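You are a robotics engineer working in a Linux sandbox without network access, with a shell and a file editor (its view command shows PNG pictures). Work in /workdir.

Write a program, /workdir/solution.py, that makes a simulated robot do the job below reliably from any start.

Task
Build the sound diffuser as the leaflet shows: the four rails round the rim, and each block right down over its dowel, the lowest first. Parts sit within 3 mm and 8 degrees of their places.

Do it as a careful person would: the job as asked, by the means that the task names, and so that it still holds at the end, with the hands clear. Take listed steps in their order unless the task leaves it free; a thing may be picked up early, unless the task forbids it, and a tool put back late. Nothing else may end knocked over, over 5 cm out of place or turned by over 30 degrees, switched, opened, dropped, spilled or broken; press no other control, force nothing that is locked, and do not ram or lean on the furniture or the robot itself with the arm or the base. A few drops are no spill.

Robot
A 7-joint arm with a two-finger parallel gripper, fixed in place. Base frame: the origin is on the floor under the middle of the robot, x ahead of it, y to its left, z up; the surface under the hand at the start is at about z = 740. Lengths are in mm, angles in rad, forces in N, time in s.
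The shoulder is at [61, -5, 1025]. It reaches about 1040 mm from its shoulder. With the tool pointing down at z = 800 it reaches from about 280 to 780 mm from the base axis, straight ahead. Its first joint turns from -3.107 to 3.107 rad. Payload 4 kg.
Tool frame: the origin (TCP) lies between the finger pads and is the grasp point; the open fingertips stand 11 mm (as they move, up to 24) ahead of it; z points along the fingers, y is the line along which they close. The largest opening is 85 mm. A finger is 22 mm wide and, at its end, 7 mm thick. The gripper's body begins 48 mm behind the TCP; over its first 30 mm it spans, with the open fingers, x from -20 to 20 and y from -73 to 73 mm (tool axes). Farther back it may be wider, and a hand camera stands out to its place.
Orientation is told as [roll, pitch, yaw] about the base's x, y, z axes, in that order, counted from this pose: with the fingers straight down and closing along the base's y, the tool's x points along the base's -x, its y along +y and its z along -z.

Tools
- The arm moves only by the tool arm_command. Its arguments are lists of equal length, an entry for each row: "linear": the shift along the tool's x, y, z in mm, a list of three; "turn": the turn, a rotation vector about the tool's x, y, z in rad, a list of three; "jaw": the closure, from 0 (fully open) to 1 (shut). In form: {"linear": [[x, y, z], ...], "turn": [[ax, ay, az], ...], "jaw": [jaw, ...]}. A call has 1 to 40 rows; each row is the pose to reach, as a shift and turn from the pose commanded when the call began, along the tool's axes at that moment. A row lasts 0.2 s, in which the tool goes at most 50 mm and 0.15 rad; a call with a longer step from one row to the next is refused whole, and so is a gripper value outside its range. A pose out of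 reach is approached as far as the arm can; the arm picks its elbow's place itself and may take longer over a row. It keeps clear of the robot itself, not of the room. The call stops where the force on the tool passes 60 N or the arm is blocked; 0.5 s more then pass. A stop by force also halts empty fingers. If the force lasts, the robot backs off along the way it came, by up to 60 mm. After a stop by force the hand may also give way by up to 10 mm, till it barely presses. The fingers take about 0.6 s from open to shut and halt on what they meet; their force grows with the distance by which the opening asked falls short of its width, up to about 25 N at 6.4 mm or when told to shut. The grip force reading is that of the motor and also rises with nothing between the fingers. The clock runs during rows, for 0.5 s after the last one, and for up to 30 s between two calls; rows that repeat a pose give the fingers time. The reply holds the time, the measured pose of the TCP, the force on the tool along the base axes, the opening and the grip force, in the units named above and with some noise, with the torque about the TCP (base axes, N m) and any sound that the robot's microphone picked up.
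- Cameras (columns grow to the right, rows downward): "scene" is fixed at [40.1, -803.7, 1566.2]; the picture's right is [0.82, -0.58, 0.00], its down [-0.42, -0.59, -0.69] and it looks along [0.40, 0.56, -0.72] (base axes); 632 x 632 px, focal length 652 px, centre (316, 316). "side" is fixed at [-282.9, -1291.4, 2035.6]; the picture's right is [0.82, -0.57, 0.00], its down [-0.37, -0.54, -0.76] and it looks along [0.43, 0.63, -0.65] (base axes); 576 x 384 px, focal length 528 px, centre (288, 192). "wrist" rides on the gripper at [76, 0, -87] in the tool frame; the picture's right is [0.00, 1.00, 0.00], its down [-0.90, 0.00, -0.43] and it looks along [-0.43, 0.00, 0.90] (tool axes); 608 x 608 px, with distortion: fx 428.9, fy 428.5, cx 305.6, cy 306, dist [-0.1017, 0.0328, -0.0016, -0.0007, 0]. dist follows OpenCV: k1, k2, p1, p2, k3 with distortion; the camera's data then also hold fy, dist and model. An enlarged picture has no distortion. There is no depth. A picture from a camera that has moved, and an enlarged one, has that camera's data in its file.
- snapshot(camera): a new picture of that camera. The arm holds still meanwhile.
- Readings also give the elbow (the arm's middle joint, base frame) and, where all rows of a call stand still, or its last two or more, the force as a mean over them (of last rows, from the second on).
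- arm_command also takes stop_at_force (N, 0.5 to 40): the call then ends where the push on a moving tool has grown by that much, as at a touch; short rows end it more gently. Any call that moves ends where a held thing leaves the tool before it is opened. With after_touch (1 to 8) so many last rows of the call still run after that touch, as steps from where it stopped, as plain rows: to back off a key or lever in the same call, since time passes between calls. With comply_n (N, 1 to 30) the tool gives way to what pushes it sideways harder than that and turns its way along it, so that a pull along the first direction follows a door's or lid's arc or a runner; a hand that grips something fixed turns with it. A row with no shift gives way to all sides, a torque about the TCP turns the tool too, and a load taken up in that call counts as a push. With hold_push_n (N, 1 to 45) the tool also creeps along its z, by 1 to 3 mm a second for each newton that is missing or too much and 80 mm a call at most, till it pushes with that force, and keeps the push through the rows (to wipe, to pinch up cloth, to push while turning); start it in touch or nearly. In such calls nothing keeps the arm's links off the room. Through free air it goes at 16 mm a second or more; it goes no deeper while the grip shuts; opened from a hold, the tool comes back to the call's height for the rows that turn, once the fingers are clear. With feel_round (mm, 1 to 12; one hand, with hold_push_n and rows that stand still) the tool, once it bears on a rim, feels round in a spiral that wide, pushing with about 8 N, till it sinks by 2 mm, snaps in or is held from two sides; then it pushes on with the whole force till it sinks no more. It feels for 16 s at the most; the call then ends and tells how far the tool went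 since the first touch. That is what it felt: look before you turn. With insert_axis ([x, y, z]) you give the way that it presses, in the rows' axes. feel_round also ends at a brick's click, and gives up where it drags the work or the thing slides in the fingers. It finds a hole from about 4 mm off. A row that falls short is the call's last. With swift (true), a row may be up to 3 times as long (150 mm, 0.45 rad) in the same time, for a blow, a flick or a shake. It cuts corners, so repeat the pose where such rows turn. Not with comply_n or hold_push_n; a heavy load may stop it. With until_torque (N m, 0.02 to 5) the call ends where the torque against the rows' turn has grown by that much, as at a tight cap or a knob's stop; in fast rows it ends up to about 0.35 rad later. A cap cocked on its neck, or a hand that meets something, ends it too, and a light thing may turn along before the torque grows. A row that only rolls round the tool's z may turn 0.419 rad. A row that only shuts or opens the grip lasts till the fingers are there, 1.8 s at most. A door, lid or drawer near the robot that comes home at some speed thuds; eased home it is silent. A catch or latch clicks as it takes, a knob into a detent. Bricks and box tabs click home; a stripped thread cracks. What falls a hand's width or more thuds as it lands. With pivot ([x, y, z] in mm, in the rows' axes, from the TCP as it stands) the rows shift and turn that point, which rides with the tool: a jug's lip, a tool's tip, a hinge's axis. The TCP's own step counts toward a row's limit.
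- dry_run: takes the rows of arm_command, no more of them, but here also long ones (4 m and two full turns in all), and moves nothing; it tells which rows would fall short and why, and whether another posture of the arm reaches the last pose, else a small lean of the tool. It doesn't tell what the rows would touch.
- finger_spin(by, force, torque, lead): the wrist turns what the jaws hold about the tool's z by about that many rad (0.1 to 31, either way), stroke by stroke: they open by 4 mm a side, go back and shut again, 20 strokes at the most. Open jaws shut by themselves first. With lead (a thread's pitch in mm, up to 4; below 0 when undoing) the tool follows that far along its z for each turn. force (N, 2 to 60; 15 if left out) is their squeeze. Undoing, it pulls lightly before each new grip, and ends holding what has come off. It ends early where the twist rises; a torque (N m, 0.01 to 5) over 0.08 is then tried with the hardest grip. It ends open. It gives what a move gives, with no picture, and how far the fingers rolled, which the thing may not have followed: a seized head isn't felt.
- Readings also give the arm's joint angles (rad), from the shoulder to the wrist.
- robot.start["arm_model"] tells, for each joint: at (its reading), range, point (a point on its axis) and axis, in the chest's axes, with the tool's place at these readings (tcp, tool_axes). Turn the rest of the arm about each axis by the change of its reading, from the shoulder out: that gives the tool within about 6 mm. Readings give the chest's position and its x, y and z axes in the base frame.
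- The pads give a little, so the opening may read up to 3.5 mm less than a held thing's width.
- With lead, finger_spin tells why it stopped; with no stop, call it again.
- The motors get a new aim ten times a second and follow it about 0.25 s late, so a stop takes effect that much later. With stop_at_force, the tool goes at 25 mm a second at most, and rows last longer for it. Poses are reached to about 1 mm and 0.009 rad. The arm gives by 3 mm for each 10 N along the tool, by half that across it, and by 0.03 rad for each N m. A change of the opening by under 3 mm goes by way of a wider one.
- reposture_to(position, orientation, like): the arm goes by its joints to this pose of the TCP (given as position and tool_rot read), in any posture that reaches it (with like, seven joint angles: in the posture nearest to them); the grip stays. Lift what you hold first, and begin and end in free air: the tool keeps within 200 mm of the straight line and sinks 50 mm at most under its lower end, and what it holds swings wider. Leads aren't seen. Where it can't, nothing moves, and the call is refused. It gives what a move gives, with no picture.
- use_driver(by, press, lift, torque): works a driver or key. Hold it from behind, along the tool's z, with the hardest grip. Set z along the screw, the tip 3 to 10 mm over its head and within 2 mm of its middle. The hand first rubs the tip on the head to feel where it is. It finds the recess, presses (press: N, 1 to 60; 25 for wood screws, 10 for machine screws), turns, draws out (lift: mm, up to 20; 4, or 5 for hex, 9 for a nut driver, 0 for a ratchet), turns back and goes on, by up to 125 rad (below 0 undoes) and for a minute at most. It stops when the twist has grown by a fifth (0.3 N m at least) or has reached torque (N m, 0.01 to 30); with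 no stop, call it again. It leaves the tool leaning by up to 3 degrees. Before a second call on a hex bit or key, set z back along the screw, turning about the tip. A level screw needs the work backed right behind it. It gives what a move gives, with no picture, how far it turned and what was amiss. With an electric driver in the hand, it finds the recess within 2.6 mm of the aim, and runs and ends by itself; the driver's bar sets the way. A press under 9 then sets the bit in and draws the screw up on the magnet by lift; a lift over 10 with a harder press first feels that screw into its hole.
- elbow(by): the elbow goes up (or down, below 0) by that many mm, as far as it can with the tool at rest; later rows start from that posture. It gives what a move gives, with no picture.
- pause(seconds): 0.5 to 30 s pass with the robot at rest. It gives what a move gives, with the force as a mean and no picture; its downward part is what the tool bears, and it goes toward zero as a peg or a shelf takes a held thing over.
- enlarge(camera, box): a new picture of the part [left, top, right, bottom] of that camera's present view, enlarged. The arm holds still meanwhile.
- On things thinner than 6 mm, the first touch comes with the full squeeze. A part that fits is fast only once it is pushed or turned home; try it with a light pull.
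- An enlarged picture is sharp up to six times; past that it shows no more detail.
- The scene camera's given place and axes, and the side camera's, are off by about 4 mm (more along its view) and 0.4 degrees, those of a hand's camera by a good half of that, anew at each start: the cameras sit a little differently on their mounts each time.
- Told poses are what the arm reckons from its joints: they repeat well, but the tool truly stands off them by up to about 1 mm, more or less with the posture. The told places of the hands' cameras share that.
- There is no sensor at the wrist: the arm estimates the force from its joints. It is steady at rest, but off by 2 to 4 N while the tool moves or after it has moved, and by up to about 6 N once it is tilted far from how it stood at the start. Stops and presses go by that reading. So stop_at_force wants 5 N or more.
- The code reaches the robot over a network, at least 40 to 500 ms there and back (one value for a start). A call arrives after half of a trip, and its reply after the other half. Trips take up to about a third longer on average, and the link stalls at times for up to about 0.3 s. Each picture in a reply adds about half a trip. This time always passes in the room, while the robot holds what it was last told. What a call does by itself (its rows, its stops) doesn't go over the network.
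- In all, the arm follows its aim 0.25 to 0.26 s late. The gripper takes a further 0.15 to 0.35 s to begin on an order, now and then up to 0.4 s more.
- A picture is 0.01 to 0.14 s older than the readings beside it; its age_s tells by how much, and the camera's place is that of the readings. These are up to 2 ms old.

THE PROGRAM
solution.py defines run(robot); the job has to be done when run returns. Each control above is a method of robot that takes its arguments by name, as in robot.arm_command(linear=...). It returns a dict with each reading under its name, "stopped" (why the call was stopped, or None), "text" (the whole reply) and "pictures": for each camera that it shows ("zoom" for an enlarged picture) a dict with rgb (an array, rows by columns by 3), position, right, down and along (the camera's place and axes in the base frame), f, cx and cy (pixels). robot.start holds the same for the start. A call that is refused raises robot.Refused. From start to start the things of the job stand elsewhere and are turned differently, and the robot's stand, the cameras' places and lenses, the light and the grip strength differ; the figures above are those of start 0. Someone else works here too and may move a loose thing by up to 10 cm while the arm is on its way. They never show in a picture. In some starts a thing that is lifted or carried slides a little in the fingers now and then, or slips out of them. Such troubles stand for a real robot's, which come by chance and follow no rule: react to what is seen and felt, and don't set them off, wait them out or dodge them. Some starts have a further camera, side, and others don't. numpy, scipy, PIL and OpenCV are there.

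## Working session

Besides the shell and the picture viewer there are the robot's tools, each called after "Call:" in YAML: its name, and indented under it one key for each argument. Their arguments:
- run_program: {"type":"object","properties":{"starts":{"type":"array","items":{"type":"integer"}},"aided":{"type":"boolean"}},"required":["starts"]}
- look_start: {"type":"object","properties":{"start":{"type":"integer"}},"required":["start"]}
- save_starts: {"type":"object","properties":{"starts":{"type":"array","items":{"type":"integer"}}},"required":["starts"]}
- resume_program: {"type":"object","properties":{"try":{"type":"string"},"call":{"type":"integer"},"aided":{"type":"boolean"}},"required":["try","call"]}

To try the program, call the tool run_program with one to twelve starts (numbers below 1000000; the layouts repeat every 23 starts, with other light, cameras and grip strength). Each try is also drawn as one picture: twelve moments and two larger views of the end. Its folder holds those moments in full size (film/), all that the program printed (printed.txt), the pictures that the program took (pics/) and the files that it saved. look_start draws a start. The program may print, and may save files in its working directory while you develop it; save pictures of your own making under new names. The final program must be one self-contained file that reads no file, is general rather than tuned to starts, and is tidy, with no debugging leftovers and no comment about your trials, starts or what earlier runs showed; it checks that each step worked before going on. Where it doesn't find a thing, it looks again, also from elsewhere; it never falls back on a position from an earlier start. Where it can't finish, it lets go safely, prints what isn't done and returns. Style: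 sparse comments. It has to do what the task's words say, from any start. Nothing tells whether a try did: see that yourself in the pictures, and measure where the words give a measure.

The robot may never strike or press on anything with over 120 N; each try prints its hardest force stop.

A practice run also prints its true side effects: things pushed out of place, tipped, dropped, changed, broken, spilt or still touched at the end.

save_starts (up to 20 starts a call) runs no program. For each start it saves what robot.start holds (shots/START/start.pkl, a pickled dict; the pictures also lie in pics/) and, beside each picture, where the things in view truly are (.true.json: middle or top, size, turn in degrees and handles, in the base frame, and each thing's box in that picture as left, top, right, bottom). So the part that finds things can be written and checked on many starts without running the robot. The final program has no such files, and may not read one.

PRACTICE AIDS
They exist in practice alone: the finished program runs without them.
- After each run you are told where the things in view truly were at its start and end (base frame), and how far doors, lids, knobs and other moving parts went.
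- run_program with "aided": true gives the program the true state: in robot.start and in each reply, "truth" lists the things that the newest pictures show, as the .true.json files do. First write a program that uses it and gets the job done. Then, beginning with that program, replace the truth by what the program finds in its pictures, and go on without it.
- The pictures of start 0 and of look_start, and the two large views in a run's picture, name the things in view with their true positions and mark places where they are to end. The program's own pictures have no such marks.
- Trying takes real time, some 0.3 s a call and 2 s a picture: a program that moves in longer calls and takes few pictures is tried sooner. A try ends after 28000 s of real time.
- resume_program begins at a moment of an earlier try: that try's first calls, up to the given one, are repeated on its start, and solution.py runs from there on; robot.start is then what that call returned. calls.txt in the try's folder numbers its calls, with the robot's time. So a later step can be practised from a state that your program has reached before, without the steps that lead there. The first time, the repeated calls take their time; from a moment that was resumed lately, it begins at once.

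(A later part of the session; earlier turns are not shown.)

```bash
cd /workdir; python3 dev/verify.py 027_start127,567,-291,-93 027_start130,455,-465,-134 027_start131,651,-77,-105 027_start115,477,-146,96 027_start116,612,-180,-90; grep -n "stopped\|Setback" runs/027_start131/printed.txt; sed -n 1,5p runs/027_start131/calls.txt
```

```text
027_start127 cal 0.93 t xy0.4 z+0.5 -0deg q0.64 | t xy0.2 z+0.1 -0deg q0.75 | t xy0.3 z+0.4 +0deg q0.75 | t xy0.5 z+0.3 -0deg q0.61 | b xy0.2 z+0.3 +0deg q0.86 | b xy0.3 z+0.6 +0deg q0.83 | b xy0.4 z+0.4 +0deg q0.88 | b xy0.2 z+0.5 +0deg q0.88
027_start130 cal 0.89 t xy0.1 z+0.3 -0deg q0.84 | t xy0.5 z+0.3 +0deg q0.85 | t xy0.5 z+0.3 -0deg q0.76 | t xy0.4 z+0.3 -0deg q0.65 | b xy0.4 z+0.2 -0deg q0.87 | b xy0.3 z+0.6 +0deg q0.80 | b xy0.4 z+0.2 -0deg q0.86 | b xy0.1 z+0.6 -0deg q0.89
027_start131 cal 0.93 t xy0.3 z-0.3 +0deg q0.90 | t xy0.3 z-0.1 -0deg q0.86 | t xy0.5 z+0.3 +0deg q0.68 | t xy0.6 z+0.0 +0deg q0.83 | b xy0.2 z+0.0 +0deg q0.81 | b xy0.5 z-0.3 +1deg q0.83 | b xy0.5 z+0.6 +0deg q0.82 | b xy0.6 z-0.2 -0deg q0.85
027_start115 cal 0.90 t xy0.4 z+0.4 -0deg q0.76 | t xy0.3 z+0.4 +0deg q0.66 | t xy0.1 z+0.1 -0deg q0.77 | t xy0.6 z+0.5 -1deg q0.83 | b xy0.7 z+0.5 +0deg q0.87 | b xy0.3 z+0.5 +0deg q0.85 | b xy0.5 z+0.2 -0deg q0.80 | b xy0.2 z+0.2 +0deg q0.86
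027_start116 cal 0.91 t xy0.2 z+0.2 +0deg q0.76 | t xy0.2 z+0.2 +0deg q0.85 | t xy0.5 z+0.3 +0deg q0.85 | t xy0.4 z+0.2 +0deg q0.59 | b xy0.4 z+0.3 +1deg q0.82 | b xy0.2 z+0.3 +0deg q0.88 | b xy0.5 z+0.3 -0deg q0.83 | b xy0.3 z+0.5 -0deg q0.84
1:Setback with 3 parts seated: the part does not go down. stopped in row 13: the force on the tool changed by as much as was asked; the commanded pose now lies on the row's line, as far along as the tool got
2:Setback with 3 parts seated: the hand was stopped on its way. 
1 1.1 s arm_command
2 6.1 s reposture_to
3 9.0 s arm_command
4 9.2 s snapshot
5 11.4 s arm_command
```

View /workdir/view/m1.png

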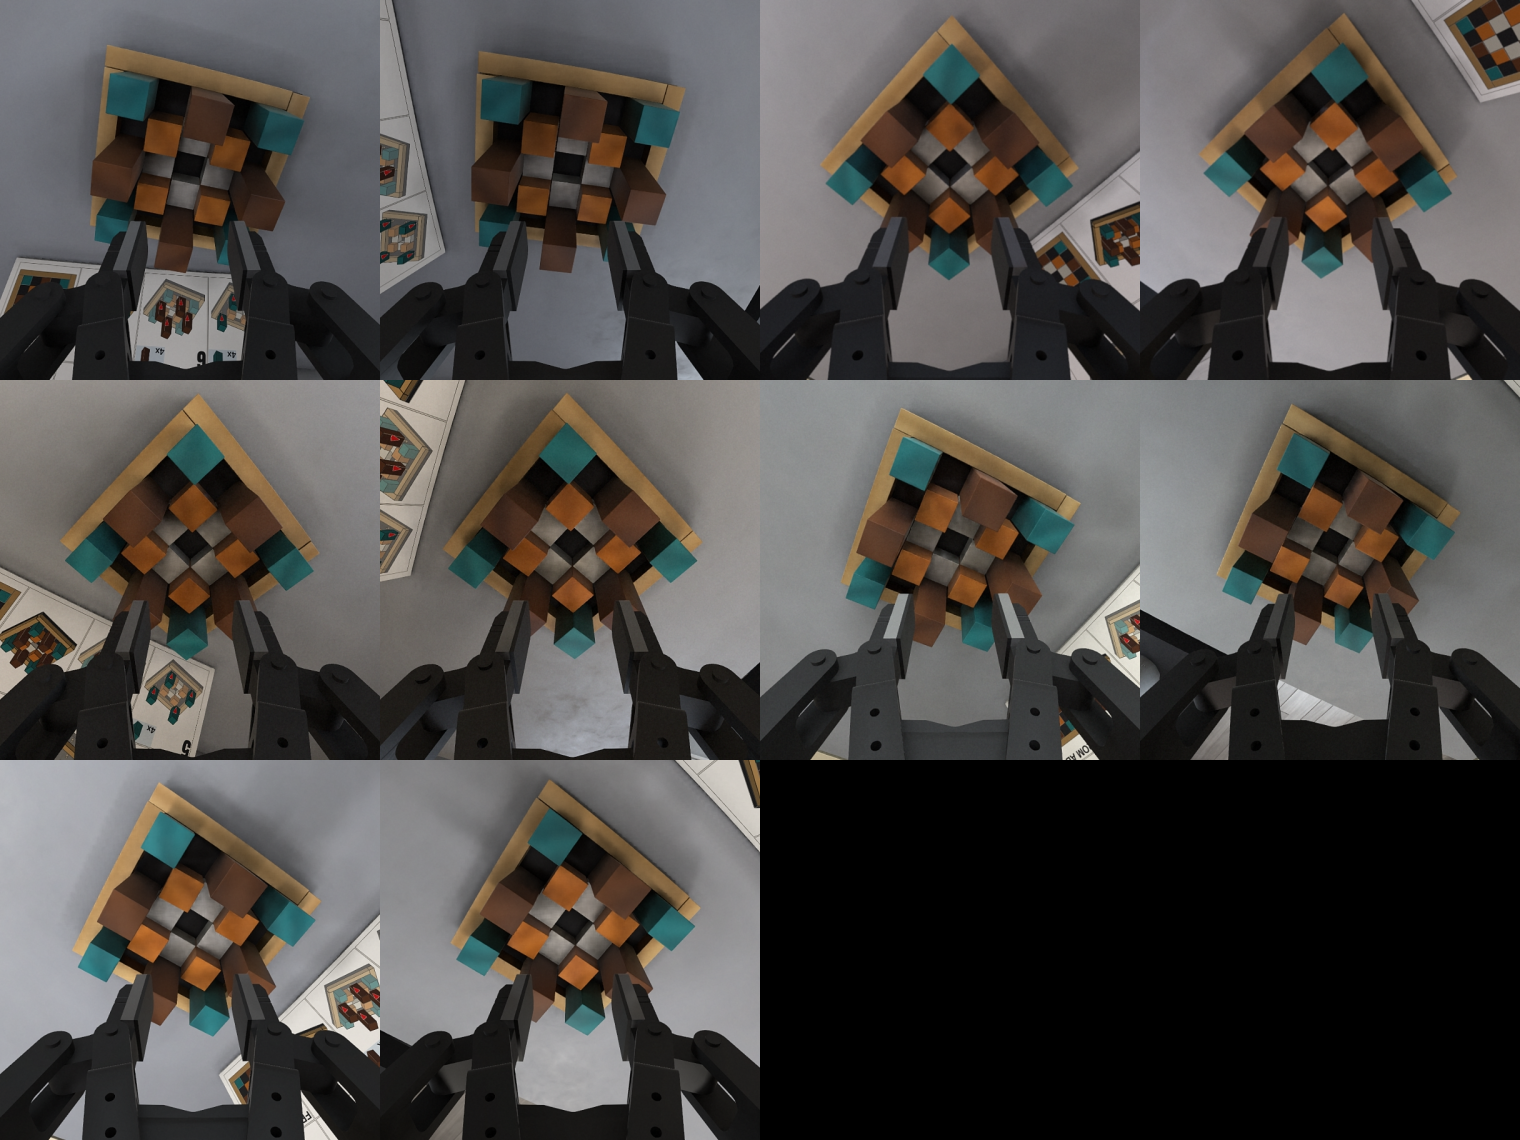

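Call:
run_program:
  starts: [118,119,121,122,159]

```text
start 118: the program ran to its end; ended at 963 s after 466 calls; force stops 0; side effects: none; picture: runs/028_start118/film.png
truly, at the start (base frame, mm): dowel board middle [634.0, -115.0, 755.0], turned -91.0 degrees; frame rail middle [739.0, -563.0, 751.0], turned 4.0 degrees; frame rail middle [605.0, -505.0, 751.0], turned -1.0 degrees; frame rail middle [680.0, 234.0, 751.0], turned 3.0 degrees; frame rail middle [490.0, 322.0, 751.0], turned 7.0 degrees; white block middle [479.0, -175.0, 752.0], turned -88.0 degrees; white block middle [578.0, -310.0, 752.0], turned -55.0 degrees; white block middle [430.0, 11.0, 752.0], turned -112.0 degrees; white block middle [535.0, -423.0, 752.0], turned -44.0 degrees; orange block middle [440.0, 113.0, 765.0], turned -51.0 degrees; orange block middle [694.0, -294.0, 765.0], turned -44.0 degrees; orange block middle [559.0, 121.0, 765.0], turned -67.0 degrees; orange block middle [543.0, 201.0, 765.0], turned -69.0 degrees; teal block middle [666.0, -359.0, 777.0], turned -102.0 degrees; teal block middle [639.0, 46.0, 777.0], turned -114.0 degrees; teal block middle [613.0, -442.0, 777.0], turned -85.0 degrees
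truly, at the end (base frame, mm): dowel board middle [634.0, -115.0, 755.0], turned -91.0 degrees; frame rail middle [536.0, -124.0, 771.0], turned -91.0 degrees; frame rail middle [625.0, -17.0, 771.0], turned 179.0 degrees; frame rail middle [732.0, -106.0, 771.0], turned 89.0 degrees; frame rail middle [643.0, -213.0, 771.0], turned 179.0 degrees; white block middle [599.0, -114.0, 772.0], turned 179.0 degrees; white block middle [633.0, -150.0, 772.0], turned -91.0 degrees; white block middle [668.0, -116.0, 772.0], turned -91.0 degrees; white block middle [634.0, -80.0, 772.0], turned 89.0 degrees; orange block middle [668.0, -150.0, 785.0], turned -91.0 degrees; orange block middle [600.0, -80.0, 785.0], turned -1.0 degrees; orange block middle [670.0, -80.0, 785.0], turned -1.0 degrees; orange block middle [598.0, -150.0, 785.0], turned -91.0 degrees; teal block middle [563.0, -184.0, 797.0], turned -91.0 degrees; teal block middle [703.0, -186.0, 797.0], turned 180.0 degrees; teal block middle [564.0, -44.0, 797.0], turned -1.0 degrees
All 20 parts are seated.

start 119: the program ran to its end; ended at 1143 s after 482 calls; force stops 0; side effects: none; picture: runs/028_start119/film.png
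truly, at the start (base frame, mm): dowel board middle [549.0, 46.0, 755.0], turned -92.0 degrees; frame rail middle [418.0, -398.0, 751.0], turned -26.0 degrees; frame rail middle [587.0, -308.0, 751.0], turned 0.0 degrees; frame rail middle [542.0, 459.0, 751.0], turned 2.0 degrees; frame rail middle [685.0, 508.0, 751.0], turned 4.0 degrees; white block middle [465.0, -107.0, 752.0], turned -72.0 degrees; white block middle [383.0, -120.0, 752.0], turned -72.0 degrees; white block middle [493.0, 225.0, 752.0], turned 8.0 degrees; white block middle [427.0, -272.0, 752.0], turned -65.0 degrees; orange block middle [393.0, 253.0, 765.0], turned -122.0 degrees; orange block middle [533.0, -121.0, 765.0], turned 43.0 degrees; orange block middle [522.0, 316.0, 765.0], turned -55.0 degrees; orange block middle [588.0, 336.0, 765.0], turned -64.0 degrees; teal block middle [580.0, -188.0, 777.0], turned -87.0 degrees; teal block middle [557.0, 231.0, 777.0], turned -66.0 degrees; teal block middle [600.0, -264.0, 777.0], turned 95.0 degrees
truly, at the end (base frame, mm): dowel board middle [549.0, 46.0, 755.0], turned -92.0 degrees; frame rail middle [555.0, -53.0, 771.0], turned 178.0 degrees; frame rail middle [543.0, 144.0, 771.0], turned 177.0 degrees; frame rail middle [647.0, 52.0, 771.0], turned 88.0 degrees; frame rail middle [450.0, 40.0, 771.0], turned -93.0 degrees; white block middle [548.0, 10.0, 772.0], turned -93.0 degrees; white block middle [584.0, 44.0, 772.0], turned -2.0 degrees; white block middle [514.0, 47.0, 772.0], turned -92.0 degrees; white block middle [550.0, 81.0, 772.0], turned 87.0 degrees; orange block middle [585.0, 79.0, 785.0], turned -3.0 degrees; orange block middle [583.0, 9.0, 785.0], turned 88.0 degrees; orange block middle [515.0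, 82.0, 785.0], turned 88.0 degrees; orange block middle [513.0, 12.0, 785.0], turned 178.0 degrees; teal block middle [616.0, -27.0, 797.0], turned -2.0 degrees; teal block middle [622.0, 112.0, 797.0], turned 87.0 degrees; teal block middle [476.0, -21.0, 797.0], turned 88.0 degrees
All 20 parts are seated.

start 121: the program ran to its end; ended at 1033 s after 479 calls; force stops 0; side effects: none; picture: runs/028_start121/film.png
truly, at the start (base frame, mm): dowel board middle [613.0, -131.0, 755.0], turned -88.0 degrees; frame rail middle [502.0, -633.0, 751.0], turned -136.0 degrees; frame rail middle [702.0, -540.0, 751.0], turned 0.0 degrees; frame rail middle [534.0, 256.0, 751.0], turned 3.0 degrees; frame rail middle [504.0, 310.0, 751.0], turned 8.0 degrees; white block middle [443.0, -291.0, 752.0], turned -82.0 degrees; white block middle [582.0, -357.0, 752.0], turned -109.0 degrees; white block middle [450.0, -88.0, 752.0], turned 26.0 degrees; white block middle [439.0, -381.0, 752.0], turned -71.0 degrees; orange block middle [597.0, 172.0, 765.0], turned -93.0 degrees; orange block middle [601.0, -280.0, 765.0], turned -97.0 degrees; orange block middle [650.0, 72.0, 765.0], turned -101.0 degrees; orange block middle [474.0, 50.0, 765.0], turned 55.0 degrees; teal block middle [638.0, -362.0, 777.0], turned -89.0 degrees; teal block middle [556.0, 41.0, 777.0], turned -51.0 degrees; teal block middle [625.0, -453.0, 777.0], turned -111.0 degrees
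truly, at the end (base frame, mm): dowel board middle [613.0, -131.0, 755.0], turned -88.0 degrees; frame rail middle [600.0, -33.0, 771.0], turned -178.0 degrees; frame rail middle [515.0, -144.0, 771.0], turned 91.0 degrees; frame rail middle [711.0, -118.0, 771.0], turned 92.0 degrees; frame rail middle [625.0, -228.0, 771.0], turned -178.0 degrees; white block middle [612.0, -96.0, 772.0], turned 91.0 degrees; white block middle [614.0, -166.0, 772.0], turned -178.0 degrees; white block middle [578.0, -132.0, 772.0], turned 2.0 degrees; white block middle [647.0, -130.0, 772.0], turned 2.0 degrees; orange block middle [647.0, -95.0, 785.0], turned -88.0 degrees; orange block middle [577.0, -97.0, 785.0], turned 91.0 degrees; orange block middle [579.0, -166.0, 785.0], turned 91.0 degrees; orange block middle [648.0, -164.0, 785.0], turned 91.0 degrees; teal block middle [545.0, -203.0, 797.0], turned -89.0 degrees; teal block middle [685.0, -199.0, 797.0], turned -89.0 degrees; teal block middle [541.0, -63.0, 797.0], turned 2.0 degrees
All 20 parts are seated.

start 122: the program ran to its end; ended at 1072 s after 531 calls; force stops 0; side effects: none; picture: runs/028_start122/film.png
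truly, at the start (base frame, mm): dowel board middle [496.0, -193.0, 755.0], turned 6.0 degrees; frame rail middle [617.0, -695.0, 751.0], turned -41.0 degrees; frame rail middle [662.0, -568.0, 751.0], turned -17.0 degrees; frame rail middle [540.0, 192.0, 751.0], turned 5.0 degrees; frame rail middle [547.0, 300.0, 751.0], turned 144.0 degrees; white block middle [455.0, -348.0, 752.0], turned -83.0 degrees; white block middle [392.0, -379.0, 752.0], turned -129.0 degrees; white block middle [456.0, -17.0, 752.0], turned -116.0 degrees; white block middle [339.0, -471.0, 752.0], turned -97.0 degrees; orange block middle [365.0, 30.0, 765.0], turned -69.0 degrees; orange block middle [575.0, -370.0, 765.0], turned -85.0 degrees; orange block middle [554.0, 65.0, 765.0], turned -81.0 degrees; orange block middle [377.0, 111.0, 765.0], turned -102.0 degrees; teal block middle [580.0, -428.0, 777.0], turned -90.0 degrees; teal block middle [561.0, -7.0, 777.0], turned 176.0 degrees; teal block middle [595.0, -483.0, 777.0], turned -93.0 degrees
truly, at the end (base frame, mm): dowel board middle [496.0, -194.0, 755.0], turned 6.0 degrees; frame rail middle [400.0, -214.0, 771.0], turned 95.0 degrees; frame rail middle [477.0, -97.0, 771.0], turned -174.0 degrees; frame rail middle [593.0, -173.0, 771.0], turned -84.0 degrees; frame rail middle [516.0, -290.0, 771.0], turned -174.0 degrees; white block middle [531.0, -190.0, 772.0], turned 6.0 degrees; white block middle [493.0, -159.0, 772.0], turned 6.0 degrees; white block middle [462.0, -197.0, 772.0], turned 5.0 degrees; white block middle [500.0, -228.0, 772.0], turned -174.0 degrees; orange block middle [535.0, -225.0, 785.0], turned -83.0 degrees; orange block middle [458.0, -162.0, 785.0], turned 95.0 degrees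; orange block middle [465.0, -232.0, 785.0], turned -82.0 degrees; orange block middle [528.0, -155.0, 785.0], turned 6.0 degrees; teal block middle [434.0, -270.0, 797.0], turned -84.0 degrees; teal block middle [573.0, -256.0, 797.0], turned -84.0 degrees; teal block middle [420.0, -131.0, 797.0], turned 6.0 degrees
All 20 parts are seated.

start 159: the program ran to its end; ended at 922 s after 447 calls; force stops 0; side effects: none; picture: runs/028_start159/film.png
truly, at the start (base frame, mm): dowel board middle [393.0, -71.0, 755.0], turned -8.0 degrees; frame rail middle [442.0, -544.0, 751.0], turned -161.0 degrees; frame rail middle [516.0, -461.0, 751.0], turned 2.0 degrees; frame rail middle [512.0, 299.0, 751.0], turned -2.0 degrees; frame rail middle [488.0, 393.0, 751.0], turned -1.0 degrees; white block middle [476.0, -249.0, 752.0], turned -77.0 degrees; white block middle [407.0, -243.0, 752.0], turned -64.0 degrees; white block middle [444.0, 85.0, 752.0], turned -92.0 degrees; white block middle [481.0, -311.0, 752.0], turned -95.0 degrees; orange block middle [395.0, 170.0, 765.0], turned -101.0 degrees; orange block middle [570.0, -173.0, 765.0], turned -108.0 degrees; orange block middle [598.0, 188.0, 765.0], turned -92.0 degrees; orange block middle [447.0, 210.0, 765.0], turned -90.0 degrees; teal block middle [537.0, -307.0, 777.0], turned -87.0 degrees; teal block middle [602.0, 75.0, 777.0], turned 160.0 degrees; teal block middle [418.0, -333.0, 777.0], turned -107.0 degrees
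truly, at the end (base frame, mm): dowel board middle [393.0, -71.0, 755.0], turned -8.0 degrees; frame rail middle [397.0, 28.0, 771.0], turned 171.0 degrees; frame rail middle [491.0, -75.0, 771.0], turned -98.0 degrees; frame rail middle [388.0, -169.0, 771.0], turned 172.0 degrees; frame rail middle [295.0, -66.0, 771.0], turned 82.0 degrees; white block middle [388.0, -105.0, 772.0], turned -98.0 degrees; white block middle [358.0, -66.0, 772.0], turned -99.0 degrees; white block middle [427.0, -76.0, 772.0], turned -9.0 degrees; white block middle [398.0, -36.0, 772.0], turned -8.0 degrees; orange block middle [422.0, -110.0, 785.0], turned 172.0 degrees; orange block middle [353.0, -100.0, 785.0], turned 172.0 degrees; orange block middle [363.0, -31.0, 785.0], turned 81.0 degrees; orange block middle [432.0, -41.0, 785.0], turned -8.0 degrees; teal block middle [314.0, -130.0, 797.0], turned 172.0 degrees; teal block middle [333.0, 8.0, 797.0], turned -98.0 degrees; teal block middle [452.0, -150.0, 797.0], turned 171.0 degrees
All 20 parts are seated.
```

```bash
cd /workdir; python3 dev/verify.py 028_start118,634,-115,-91 028_start119,549,46,-92 028_start121,613,-131,-88 028_start122,496,-194,6 028_start159,393,-71,-8; grep -n "open(\|\.save\|imwrite\|truth\|pickle\|start [0-9]\|trial\|TODO\|DEBUG" solution.py | head; grep -n "print(" solution.py; grep -c "#" solution.py; grep -n "^import\|^from" solution.py
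```

```text
028_start118 cal 0.93 t xy0.5 z+0.2 +0deg q0.83 | t xy0.2 z+0.3 -0deg q0.86 | t xy0.6 z+0.3 -1deg q0.80 | t xy0.2 z+0.2 -0deg q0.73 | b xy0.3 z-0.0 -0deg q0.77 | b xy0.3 z+0.3 -0deg q0.84 | b xy0.8 z+0.3 -0deg q0.76 | b xy0.2 z+0.6 -0deg q0.82
028_start119 cal 0.86 t xy0.0 z+0.1 +0deg q0.84 | t xy0.6 z-0.1 -1deg q0.82 | t xy0.3 z+0.1 +1deg q0.66 | t xy0.1 z+0.2 -0deg q0.74 | b xy0.6 z+0.1 -0deg q0.81 | b xy0.1 z-0.0 -0deg q0.78 | b xy0.3 z+0.2 -0deg q0.74 | b xy0.7 z+0.2 -0deg q0.85
028_start121 cal 0.91 t xy0.2 z+0.0 -0deg q0.77 | t xy0.3 z+0.2 -0deg q0.85 | t xy0.6 z+0.4 -0deg q0.82 | t xy0.3 z+0.4 -0deg q0.64 | b xy0.3 z+0.4 -0deg q0.80 | b xy0.4 z-0.0 +0deg q0.82 | b xy0.2 z+0.3 -0deg q0.86 | b xy0.6 z+0.6 +0deg q0.87
028_start122 cal 0.80 t xy0.7 z+0.2 -0deg q0.76 | t xy0.2 z+0.4 +0deg q0.68 | t xy0.5 z+0.7 +0deg q0.46 | t xy0.6 z+0.1 +0deg q0.60 | b xy0.2 z+0.3 -0deg q0.75 | b xy0.3 z+0.2 +0deg q0.78 | b xy0.3 z+0.5 -0deg q0.74 | b xy0.6 z+1.0 -0deg q0.81
028_start159 cal 0.89 t xy0.2 z+0.2 -0deg q0.89 | t xy0.8 z+0.4 -0deg q0.80 | t xy0.4 z+0.2 +0deg q0.84 | t xy0.1 z-0.0 -0deg q0.84 | b xy0.4 z+0.2 +0deg q0.80 | b xy0.7 z+0.3 +0deg q0.81 | b xy0.3 z+0.6 -0deg q0.83 | b xy0.1 z+0.2 +0deg q0.84
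935:            trial = pose + size * steps
936:            scores = score(trial)
937:            pose = trial[scores.argmax()]
2084:                print(f"Setback with {len(self.seated)} parts seated: {trouble}.", self.arm.stopped or "")
2111:        print(f"Stopped: {trouble}.")
2115:    print("Not seated: " + ", ".join(wanted) + "." if wanted else "All 20 parts are seated.")
37
5:import itertools
7:import cv2
8:import numpy as np
9:from scipy import ndimage
10:from scipy.spatial.transform import Rotation
```

View /workdir/view/m1.png

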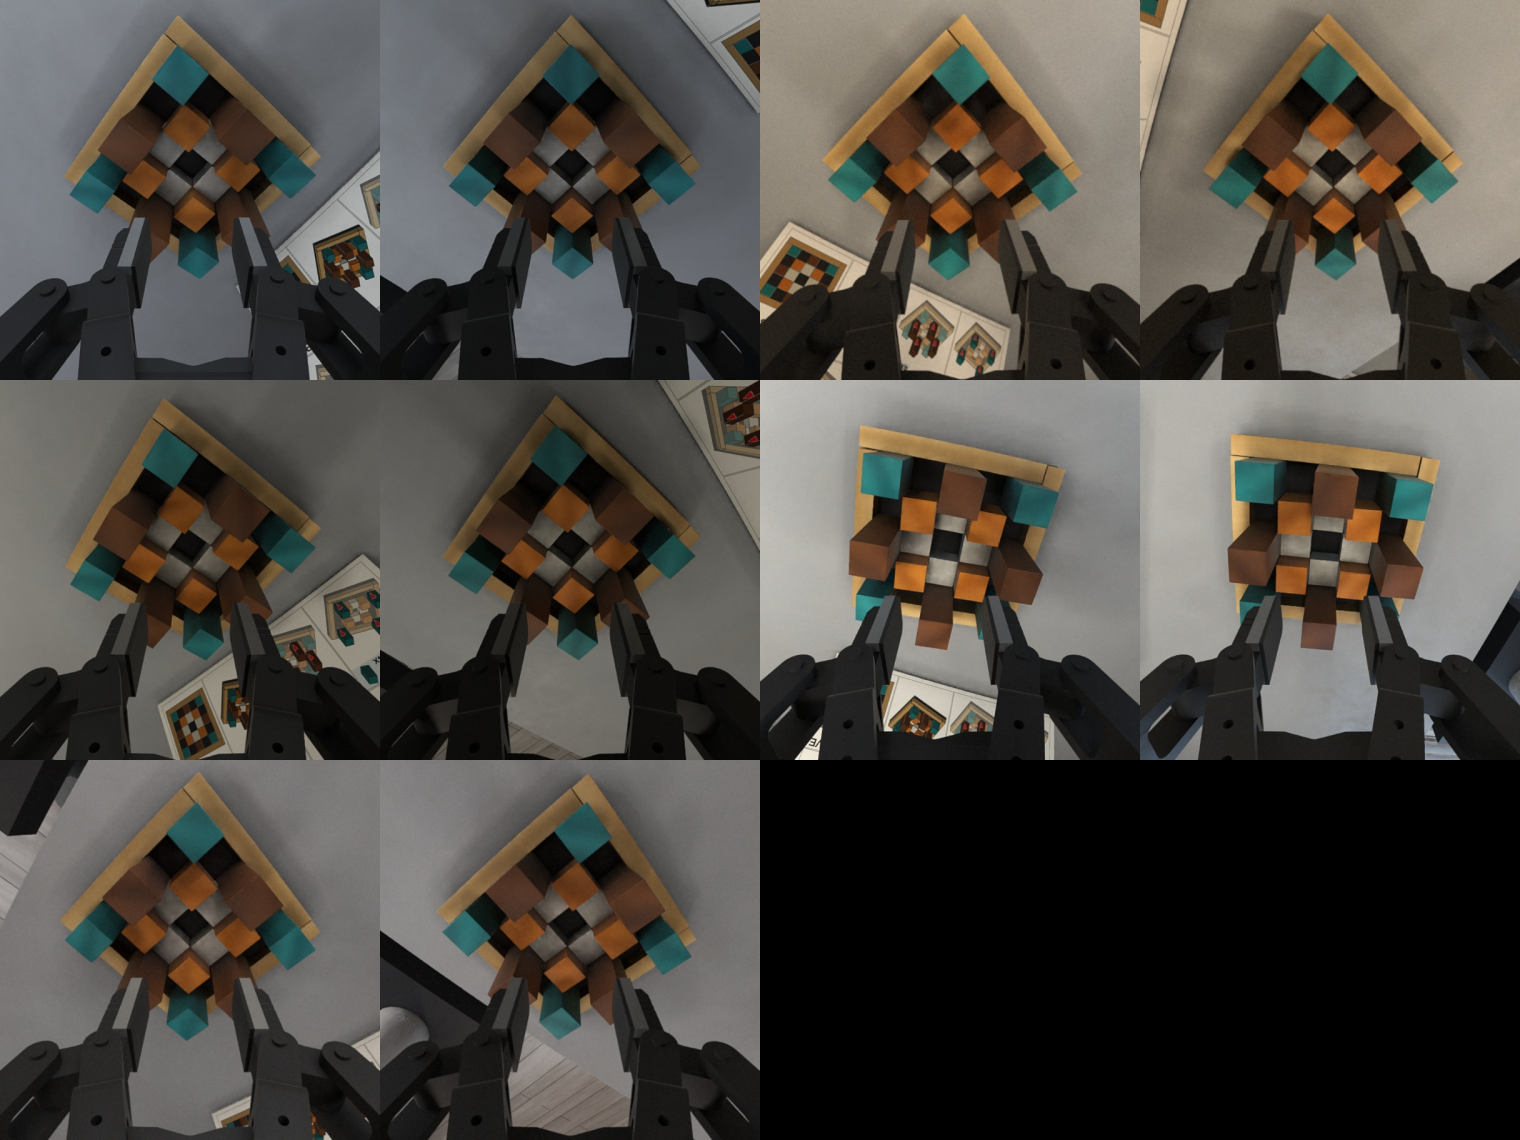

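```bash
cd /workdir; grep -n "#" solution.py; sed -n 1,60p solution.py; sed -n 2040,2115p solution.py; grep -n "stopped on its way" -B22 -A4 solution.py | head -90
```

```text
12:# ---------------------------------------------------------------- the kit and its leaflet
23:ROUNDING = 0.8  # of all edges
26:# One place of each kind on the board; quarter turns of the board give the other three.
35:DOWEL_RINGS = ((4.0, 0.0), (4.0, 9.5), (2.7, 11.0))  # radius and height
40:# ---------------------------------------------------------------- the robot
49:# ---------------------------------------------------------------- geometry
297:# ---------------------------------------------------------------- pictures
416:# ---------------------------------------------------------------- fitting edges
419:BLOOM = 0.3  # pixels by which white spreads over black
436:            # A face seen nearly edge on brings two edges too close together to tell apart.
656:# ---------------------------------------------------------------- finding things
765:    # Tall things hide low ones, so they are settled first.
984:# ---------------------------------------------------------------- the arm
1060:        self.bias = np.zeros(6)  # from the readings to the pose that goes with the wrist camera's told place
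1078:        self.doubt = np.ones(2)  # of the aim's place and turn, in variances of a reading
1140:# ---------------------------------------------------------------- keeping track of things
1146:ALL_ROUND, IN_BETWEEN = (0.7, 2.2, 4.1, 5.6), (0.45, 1.5, 3.1, 4.8)  # yaws of the hand
1170:        self.held = None  # in the tool frame
1172:        self.seated = {}  # by kind and quarter
1173:        self.ground = None  # the part of the table where things stood
1174:        self.airspace = None  # where no wall can be
1319:                if part.kind == "white" and part.quality < 0.5:  # in shadow it is no brighter than the table
1406:        # Edges repeat all over the board, so each search is a narrow one, from a start of its own.
1413:            shaded = (edges.type == BRIGHT_RIM) & (edges.points[:, 2] < self.board.top + 3)  # the dowels' feet
1447:        covered = bool(self.missing())  # a lost part may lie on top of seated ones
1461:# ---------------------------------------------------------------- planning
1463:ROOM, TIGHT_ROOM = 2.5, 0.4  # the least gap between the hand and anything else: as a rule, and if nothing else will do
1464:PAD = 9.0  # from a fingertip to where it bears
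1465:HOOK = 5.0  # the opening for pulling with the fingertips
1652:        self.mishaps = []  # poses of the hand at which a step failed
1820:# ---------------------------------------------------------------- the job
1822:TOUCH, PRESS, PUSH = 7.0, 8.0, 14.0  # N
1823:RETRIES = ((0, 0), (0, 0), (0.8, 0), (-0.8, 0), (0, 0.8), (0, -0.8), (1, 1), (-1, -1), (1, -1), (-1, 1))  # tool x, y
1824:MOST_MOVES, MOST_SETBACKS = 18, 5  # from one seated part to the next
1825:MISCALCULATIONS = (ValueError, IndexError, cv2.error)  # from a picture that nothing can be made of
1831:        self.borne_out = []  # parts, once for each search that has just found them where they were thought to be
1832:        self.target = None  # the pose that the hand is making for
"""Builds the sound diffuser: four rails, then the white, orange, teal and brown blocks.

Things are boxes whose edges are fitted to the wrist camera's pictures. Lengths are in mm.
"""
import itertools

import cv2
import numpy as np
from scipy import ndimage
from scipy.spatial.transform import Rotation

# ---------------------------------------------------------------- the kit and its leaflet

TABLE = 740.0
SIZES = {
    "rail": (194.0, 20.0, 22.0),
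    "white": (34.0, 34.0, 25.0),
    "orange": (34.0, 34.0, 50.0),
    "teal": (34.0, 34.0, 75.0),
    "brown": (34.0, 34.0, 100.0),
    "board": (216.0, 216.0, 20.0),
}
ROUNDING = 0.8  # of all edges
STEPS = ("rail", "white", "orange", "teal", "brown")
PITCH = 35.0
# One place of each kind on the board; quarter turns of the board give the other three.
PLACES = {
    "rail": (-10.0, 98.0),
    "white": (PITCH, 0.0),
    "orange": (PITCH, PITCH),
    "teal": (2 * PITCH, 2 * PITCH),
    "brown": (2 * PITCH, 0.0),
}
RAIL_HOLES = (-60.0, 60.0)
DOWEL_RINGS = ((4.0, 0.0), (4.0, 9.5), (2.7, 11.0))  # radius and height
DOWEL_HEIGHT = DOWEL_RINGS[-1][1]
LEAFLET_SIZE = (420.0, 297.0)
LEAFLET_LEAN = np.radians(30)

# ---------------------------------------------------------------- the robot

SHOULDER = np.array([60.0, 0.0, 1025.0])
UPPER_ARM, FOREARM, WRIST_BACK = 421.0, 314.5, 309.5
OPENING = 85.0
CAMERA_PLACE, CAMERA_PITCH = (75.7, 0.0, -87.0), 0.4448
DOWN = np.diag([-1.0, 1.0, -1.0])
UP = np.array([0.0, 0.0, 1.0])

# ---------------------------------------------------------------- geometry


def turn(vector):
    return Rotation.from_rotvec(vector).as_matrix()


def turn_of(matrix):
    return Rotation.from_matrix(matrix).as_rotvec()


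def about_z(angle):
        arm = self.arm
        arm.follow([arm.aim] * 3)
        if not self.holding():
            self.held = None
            if arm.jaw == 1 and arm.width > 5:
                arm.open_to(arm.width + 7)
        arm.follow([raised(arm.aim, self.body(), self.skyline())], 8.0)
        if not self.holding():
            self.held = None
            arm.open_to(OPENING)

    def recover(self, spot, setbacks):
        """Frees the hand after a step that went wrong at a spot, and looks how things stand."""
        self.clear_off()
        if setbacks > (2 if self.held else 1):
            self.arm.home()
            self.clear_off()
        self.borne_out = []
        if self.held or norm((spot - self.board.p)[:2]) < 220:
            self.review()
        if self.held:
            self.set_down()
        self.search(spot)

    def build(self):
        """Works until a last look finds every place filled, or until nothing more comes of it."""
        record = moves = setbacks = 0
        mishap = None
        while moves < MOST_MOVES and setbacks < MOST_SETBACKS:
            moves += 1
            try:
                if not self.ground:
                    self.survey()
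                    mishap = None
                elif mishap is not None:
                    self.recover(mishap, setbacks)
                    mishap = None
                elif self.open_places():
                    self.advance()
                else:
                    self.review()
                    if not self.open_places():
                        return
            except (Trouble, self.robot.Refused, *MISCALCULATIONS) as trouble:
                print(f"Setback with {len(self.seated)} parts seated: {trouble}.", self.arm.stopped or "")
                setbacks += 1
                mishap = self.arm.pose.p if mishap is None else mishap
                self.mishaps += [self.target] if self.target else []
            if len(self.seated) > record:
                record, moves, setbacks = len(self.seated), 0, 0
        raise Trouble("nothing more comes of it")

    def withdraw(self):
        """Puts down what the hand still holds, and takes the hand clear."""
        arm = self.arm
        if self.held:
            self.clear_off()
        if self.held:
            try:
                self.set_down()
            except Trouble:
                arm.follow([over(arm.aim, TABLE)], 4.0, TOUCH)
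                self.let_go()
        arm.follow([raised(arm.aim, self.body(), self.skyline() + 60)], 10.0)


def run(robot):
    job = Job(robot)
    try:
        job.build()
    except Trouble as trouble:
        print(f"Stopped: {trouble}.")
    finally:
        job.withdraw()
    wanted = [f"{len(job.open_places([kind]))} x {kind}" for kind in STEPS if job.open_places([kind])]
    print("Not seated: " + ", ".join(wanted) + "." if wanted else "All 20 parts are seated.")
1197-            return TABLE + LEAFLET_SIZE[1]
1198-        return max([TABLE + SIZES["brown"][2]] + [box.top for box in self.things(but=self.leaflet)]) + 14
1199-
1200-    def body(self):
1201-        return hand_boxes(self.arm.width) + ([self.held] if self.held else [])
1202-
1203-    def aloft(self, pose):
1204-        """The nearest pose that is over the skyline and inside the airspace."""
1205-        body = self.body()
1206-        pose = raised(pose, body, self.skyline())
1207-        return self.airspace.drawn_in(pose, corners_of(body)) if self.airspace else pose
1208-
1209-    def travel(self, goal):
1210-        """Lifts the hand over everything and takes it as near to the goal as free air goes."""
1211-        arm, body = self.arm, self.body()
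1212-        start = raised(arm.aim, body, self.skyline())
1213-        if start.p[2] > arm.aim.p[2] + 2 and not arm.follow([start], 20.0):
1214-            raise Trouble("the hand was stopped as it rose")
1215-        if self.airspace and self.airspace.overhang(start.out(corners_of(body))) > 5:
1216-            arm.follow([self.aloft(arm.aim)], 20.0)
1217-        arm.straighten()
1218-        if not arm.follow(route(arm.aim, goal, body, self.aloft, self.sheets())):
1219:            raise Trouble("the hand was stopped on its way")
1220-
1221-    def look(self):
1222-        picture = self.robot.snapshot(camera="wrist")["pictures"]["wrist"]
1223-        known = self.things() + ([self.held.moved(self.arm.pose)] if self.held else [])
--
1885-            self.set_down(spot)
1886-
1887-    def undisturbed(self, part):
1888-        """Looks whether the part and its surroundings are as thought; if not, finds out how they are.
1889-
1890-        The more often a search from all sides has borne the part out, the less this one look counts against it.
1891-        """
1892-        axis, searches = part.pose.R[:, 2], self.borne_out.count(part)
1893-        gone, come = self.compare([self.look()])
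1894-        as_thought = (part.quality > 0.5 and not gone and not come, part.quality > 0.25, True)[min(searches, 2)]
1895-        if as_thought and axis @ part.pose.R[:, 2] > 0.9:
1896-            return True
1897-        if searches:
1898-            self.mishaps.append(self.target)
1899-        self.search(part.p)
1900-        if part in self.loose and part.quality > 0.5:
1901-            self.borne_out.append(part)
1902-        return False
1903-
1904-    def descend(self, *path, step=8.0):
1905-        """Goes over the first pose and down through them all, feeling its way."""
1906-        if not self.arm.follow([over(path[0], self.arm.aim.p[2]), *path], step, TOUCH):
1907:            raise Trouble("the hand was stopped on its way down")
1908-
1909-    def take(self, grasp):
1910-        arm, part = self.arm, grasp.part
1911-
```

```bash
cd /workdir; ls runs/027_start131 runs/027_start131/pics | head -30; awk '{print}' runs/027_start131/calls.txt | sed -n 95,200p | tr '\n' ';'; cat dev/tile.py
```

```text
runs/027_start131:
calls.txt
film
film.png
pics
printed.txt
solution.py

runs/027_start131/pics:
000_scene.json
000_scene.png
000_side.json
000_side.png
000_wrist.json
000_wrist.png
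005_wrist.json
005_wrist.png
008_wrist.json
008_wrist.png
010_wrist.json
010_wrist.png
013_wrist.json
013_wrist.png
015_wrist.json
015_wrist.png
018_wrist.json
018_wrist.png
020_wrist.json
020_wrist.png
023_wrist.json
95 213.4 s snapshot;96 216.3 s arm_command;97 218.0 s arm_command;98 219.7 s arm_command;99 221.4 s arm_command;100 222.6 s arm_command;101 228.4 s arm_command;102 232.8 s arm_command;103 233.0 s snapshot;104 236.6 s arm_command;105 236.8 s snapshot;106 242.1 s arm_command;107 242.3 s snapshot;108 244.2 s arm_command;109 245.9 s arm_command;110 246.1 s snapshot;111 249.7 s arm_command;112 251.5 s elbow;113 256.0 s arm_command;114 256.1 s snapshot;115 258.9 s arm_command;116 267.5 s arm_command;117 270.6 s arm_command;118 273.5 s arm_command;119 274.9 s arm_command;120 276.4 s arm_command;121 281.9 s arm_command;122 282.1 s snapshot;123 286.0 s arm_command;124 286.1 s snapshot;125 290.6 s arm_command;126 290.8 s snapshot;127 294.6 s arm_command;128 294.8 s snapshot;129 304.4 s arm_command;130 306.6 s arm_command;131 306.8 s snapshot;132 309.1 s arm_command;133 312.7 s arm_command;134 312.8 s snapshot;135 315.7 s arm_command;136 317.4 s arm_command;137 319.0 s arm_command;138 320.7 s arm_command;139 325.4 s arm_command;140 325.6 s snapshot;141 330.4 s arm_command;142 330.5 s snapshot;143 336.6 s arm_command;144 336.7 s snapshot;145 341.3 s arm_command;146 341.4 s snapshot;147 345.6 s arm_command;148 345.8 s snapshot;149 350.0 s arm_command;150 350.2 s snapshot;151 354.5 s arm_command;152 354.6 s snapshot;153 359.0 s arm_command;154 359.2 s snapshot;155 363.6 s arm_command;156 363.8 s snapshot;157 368.2 s arm_command;158 368.4 s snapshot;159 372.3 s arm_command;160 372.4 s snapshot;161 376.9 s arm_command;162 377.1 s snapshot;163 379.5 s arm_command;164 382.4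 s arm_command;165 387.5 s arm_command;166 387.7 s snapshot;167 389.2 s elbow;168 392.9 s arm_command;169 393.0 s snapshot;170 397.5 s arm_command;171 397.7 s snapshot;172 401.5 s arm_command;173 401.7 s snapshot;174 405.5 s elbow;175 411.2 s arm_command;176 412.5 s arm_command;177 413.4 s arm_command;178 414.6 s elbow;179 420.5 s arm_command;180 420.6 s snapshot;181 424.5 s arm_command;182 424.7 s snapshot;183 429.1 s arm_command;184 429.3 s snapshot;185 430.8 s elbow;186 434.5 s arm_command;187 434.7 s snapshot;188 437.2 s elbow;189 441.1 s arm_command;190 441.2 s snapshot;191 448.2 s arm_command;192 450.3 s arm_command;193 452.0 s arm_command;194 453.6 s arm_command;195 455.1 s arm_command;196 460.8 s arm_command;197 462.7 s arm_command;198 462.9 s snapshot;199 464.7 s elbow;200 468.4 s arm_command;import sys,glob,cv2,numpy as np
d='/workdir/runs/'+sys.argv[1]
calls=[l.split() for l in open(d+'/calls.txt')]
snaps=[int(c[0]) for c in calls if c[3]=='snapshot']
pics=[p for p in sorted(glob.glob(d+'/pics/*.png')) if not p.split('/')[-1].startswith('000')]
print(len(snaps),len(pics))
ims=[]
for rng in sys.argv[2:]:
    a,b=map(int,rng.split('-'))
    for n,p in zip(snaps,pics):
        if a<=n<=b:
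            im=cv2.resize(cv2.imread(p),(304,304),interpolation=cv2.INTER_AREA); cv2.putText(im,str(n),(4,20),0,.7,(0,255,255),2); ims.append(im)
while len(ims)%5: ims.append(ims[0]*0)
cv2.imwrite('/workdir/view/m1.png',np.vstack([np.hstack(ims[i:i+5]) for i in range(0,len(ims),5)]))
```

```bash
cd /workdir; sed -n 1085,1138p solution.py; python3 dev/tile.py 027_start131 110-200; cp view/m1.png view/t131.png; grep -c . runs/026_start124/calls.txt; cmp solution.py runs/028_start159/solution.py && cmp solution.py runs/026_start136/solution.py && echo same
```

```text
        self.read(reply)
        goal = rows[-1]
        miss, twist = self.pose.p - goal.p, turn_of(self.pose.R @ goal.R.T)
        if self.stopped or norm(miss) > 5 or norm(twist) > 0.03:
            self.forget()
            return False
        self.doubt += (0.1 + (norm(local[-1].p) / 200) ** 2, 0.03)
        gain = self.doubt / (self.doubt + 1)
        self.aim = Pose(goal.p + gain[0] * miss, turn(gain[1] * twist) @ goal.R)
        self.doubt = gain
        return True

    def follow(self, path, step=42.0, guard=None, **options):
        """Goes through the poses, a step to a row; False if it was stopped or fell short."""
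        if guard:
            options["stop_at_force"] = guard
        rows, last = [], self.aim
        for pose in path:
            count = int(max(norm(pose.p - last.p) / step, norm(turn_of(pose.R @ last.R.T)) / 0.13)) + 1
            rows += [last.toward(pose, k / count) for k in range(1, count + 1)]
            last = pose
        while rows:
            count = 1
            while count < min(40, len(rows)) and norm(turn_of(rows[count].R @ self.aim.R.T)) < 2.9:
                count += 1
            if not self.send(rows[:count], options):
                return False
            rows = rows[count:]
        return True

    def rise(self, by, step=12.0):
        return self.follow([self.aim.shifted(by * UP)], step)

    def open_to(self, width):
        self.jaw = float(np.clip(1 - width / OPENING, 0, 1))
        self.follow([self.aim] * 3)

    def straighten(self):
        """Brings the elbow back up where it has swung aside."""
        if abs(self.joints[2]) > 0.45:
            self.read(self.robot.elbow(by=150))
            self.forget()

    def home(self):
        """The elbow-up posture, above and near the robot."""
        place = polar(400, bearing(self.pose.p), 1100)
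        self.follow([over(self.aim, max(self.aim.p[2], 1000)), Pose(place, self.aim.R)])
        roll = float(np.clip(self.joints[6], -2.5, 2.5))
        axes = hand_axes(bearing(place) + np.pi + roll)
        self.read(self.robot.reposture_to(
            position=place.tolist(), orientation=Rotation.from_matrix(axes @ DOWN).as_euler("xyz").tolist(),
            like=[float(bearing(place)), 0.15, 0.0, 1.55, 0.0, 1.45, roll]))
        self.forget()

178 178
469
same
```

View /workdir/view/t131.png

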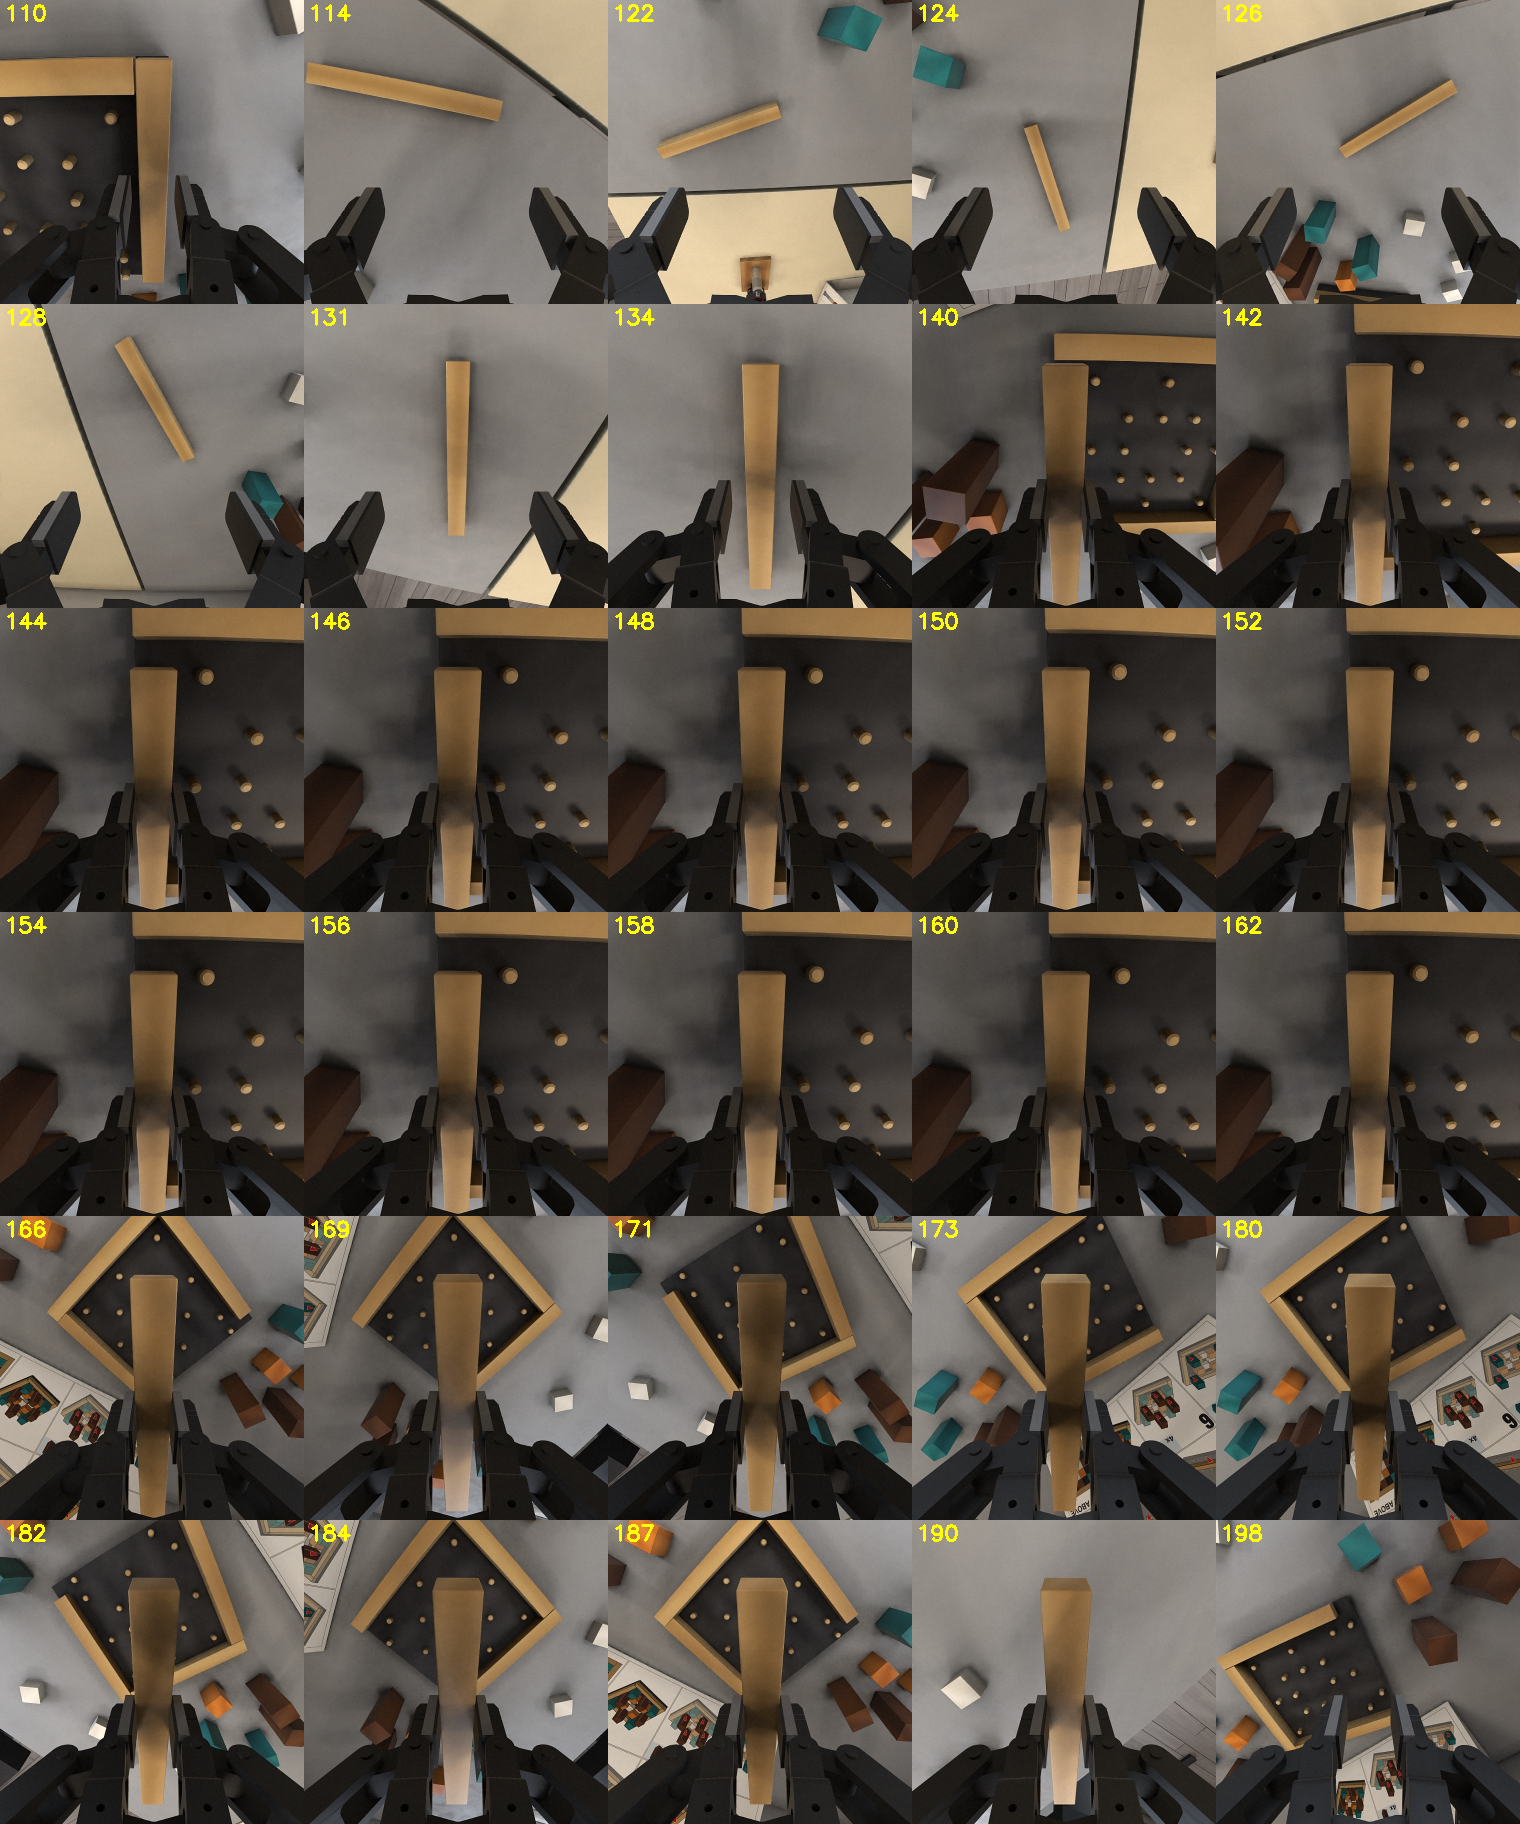

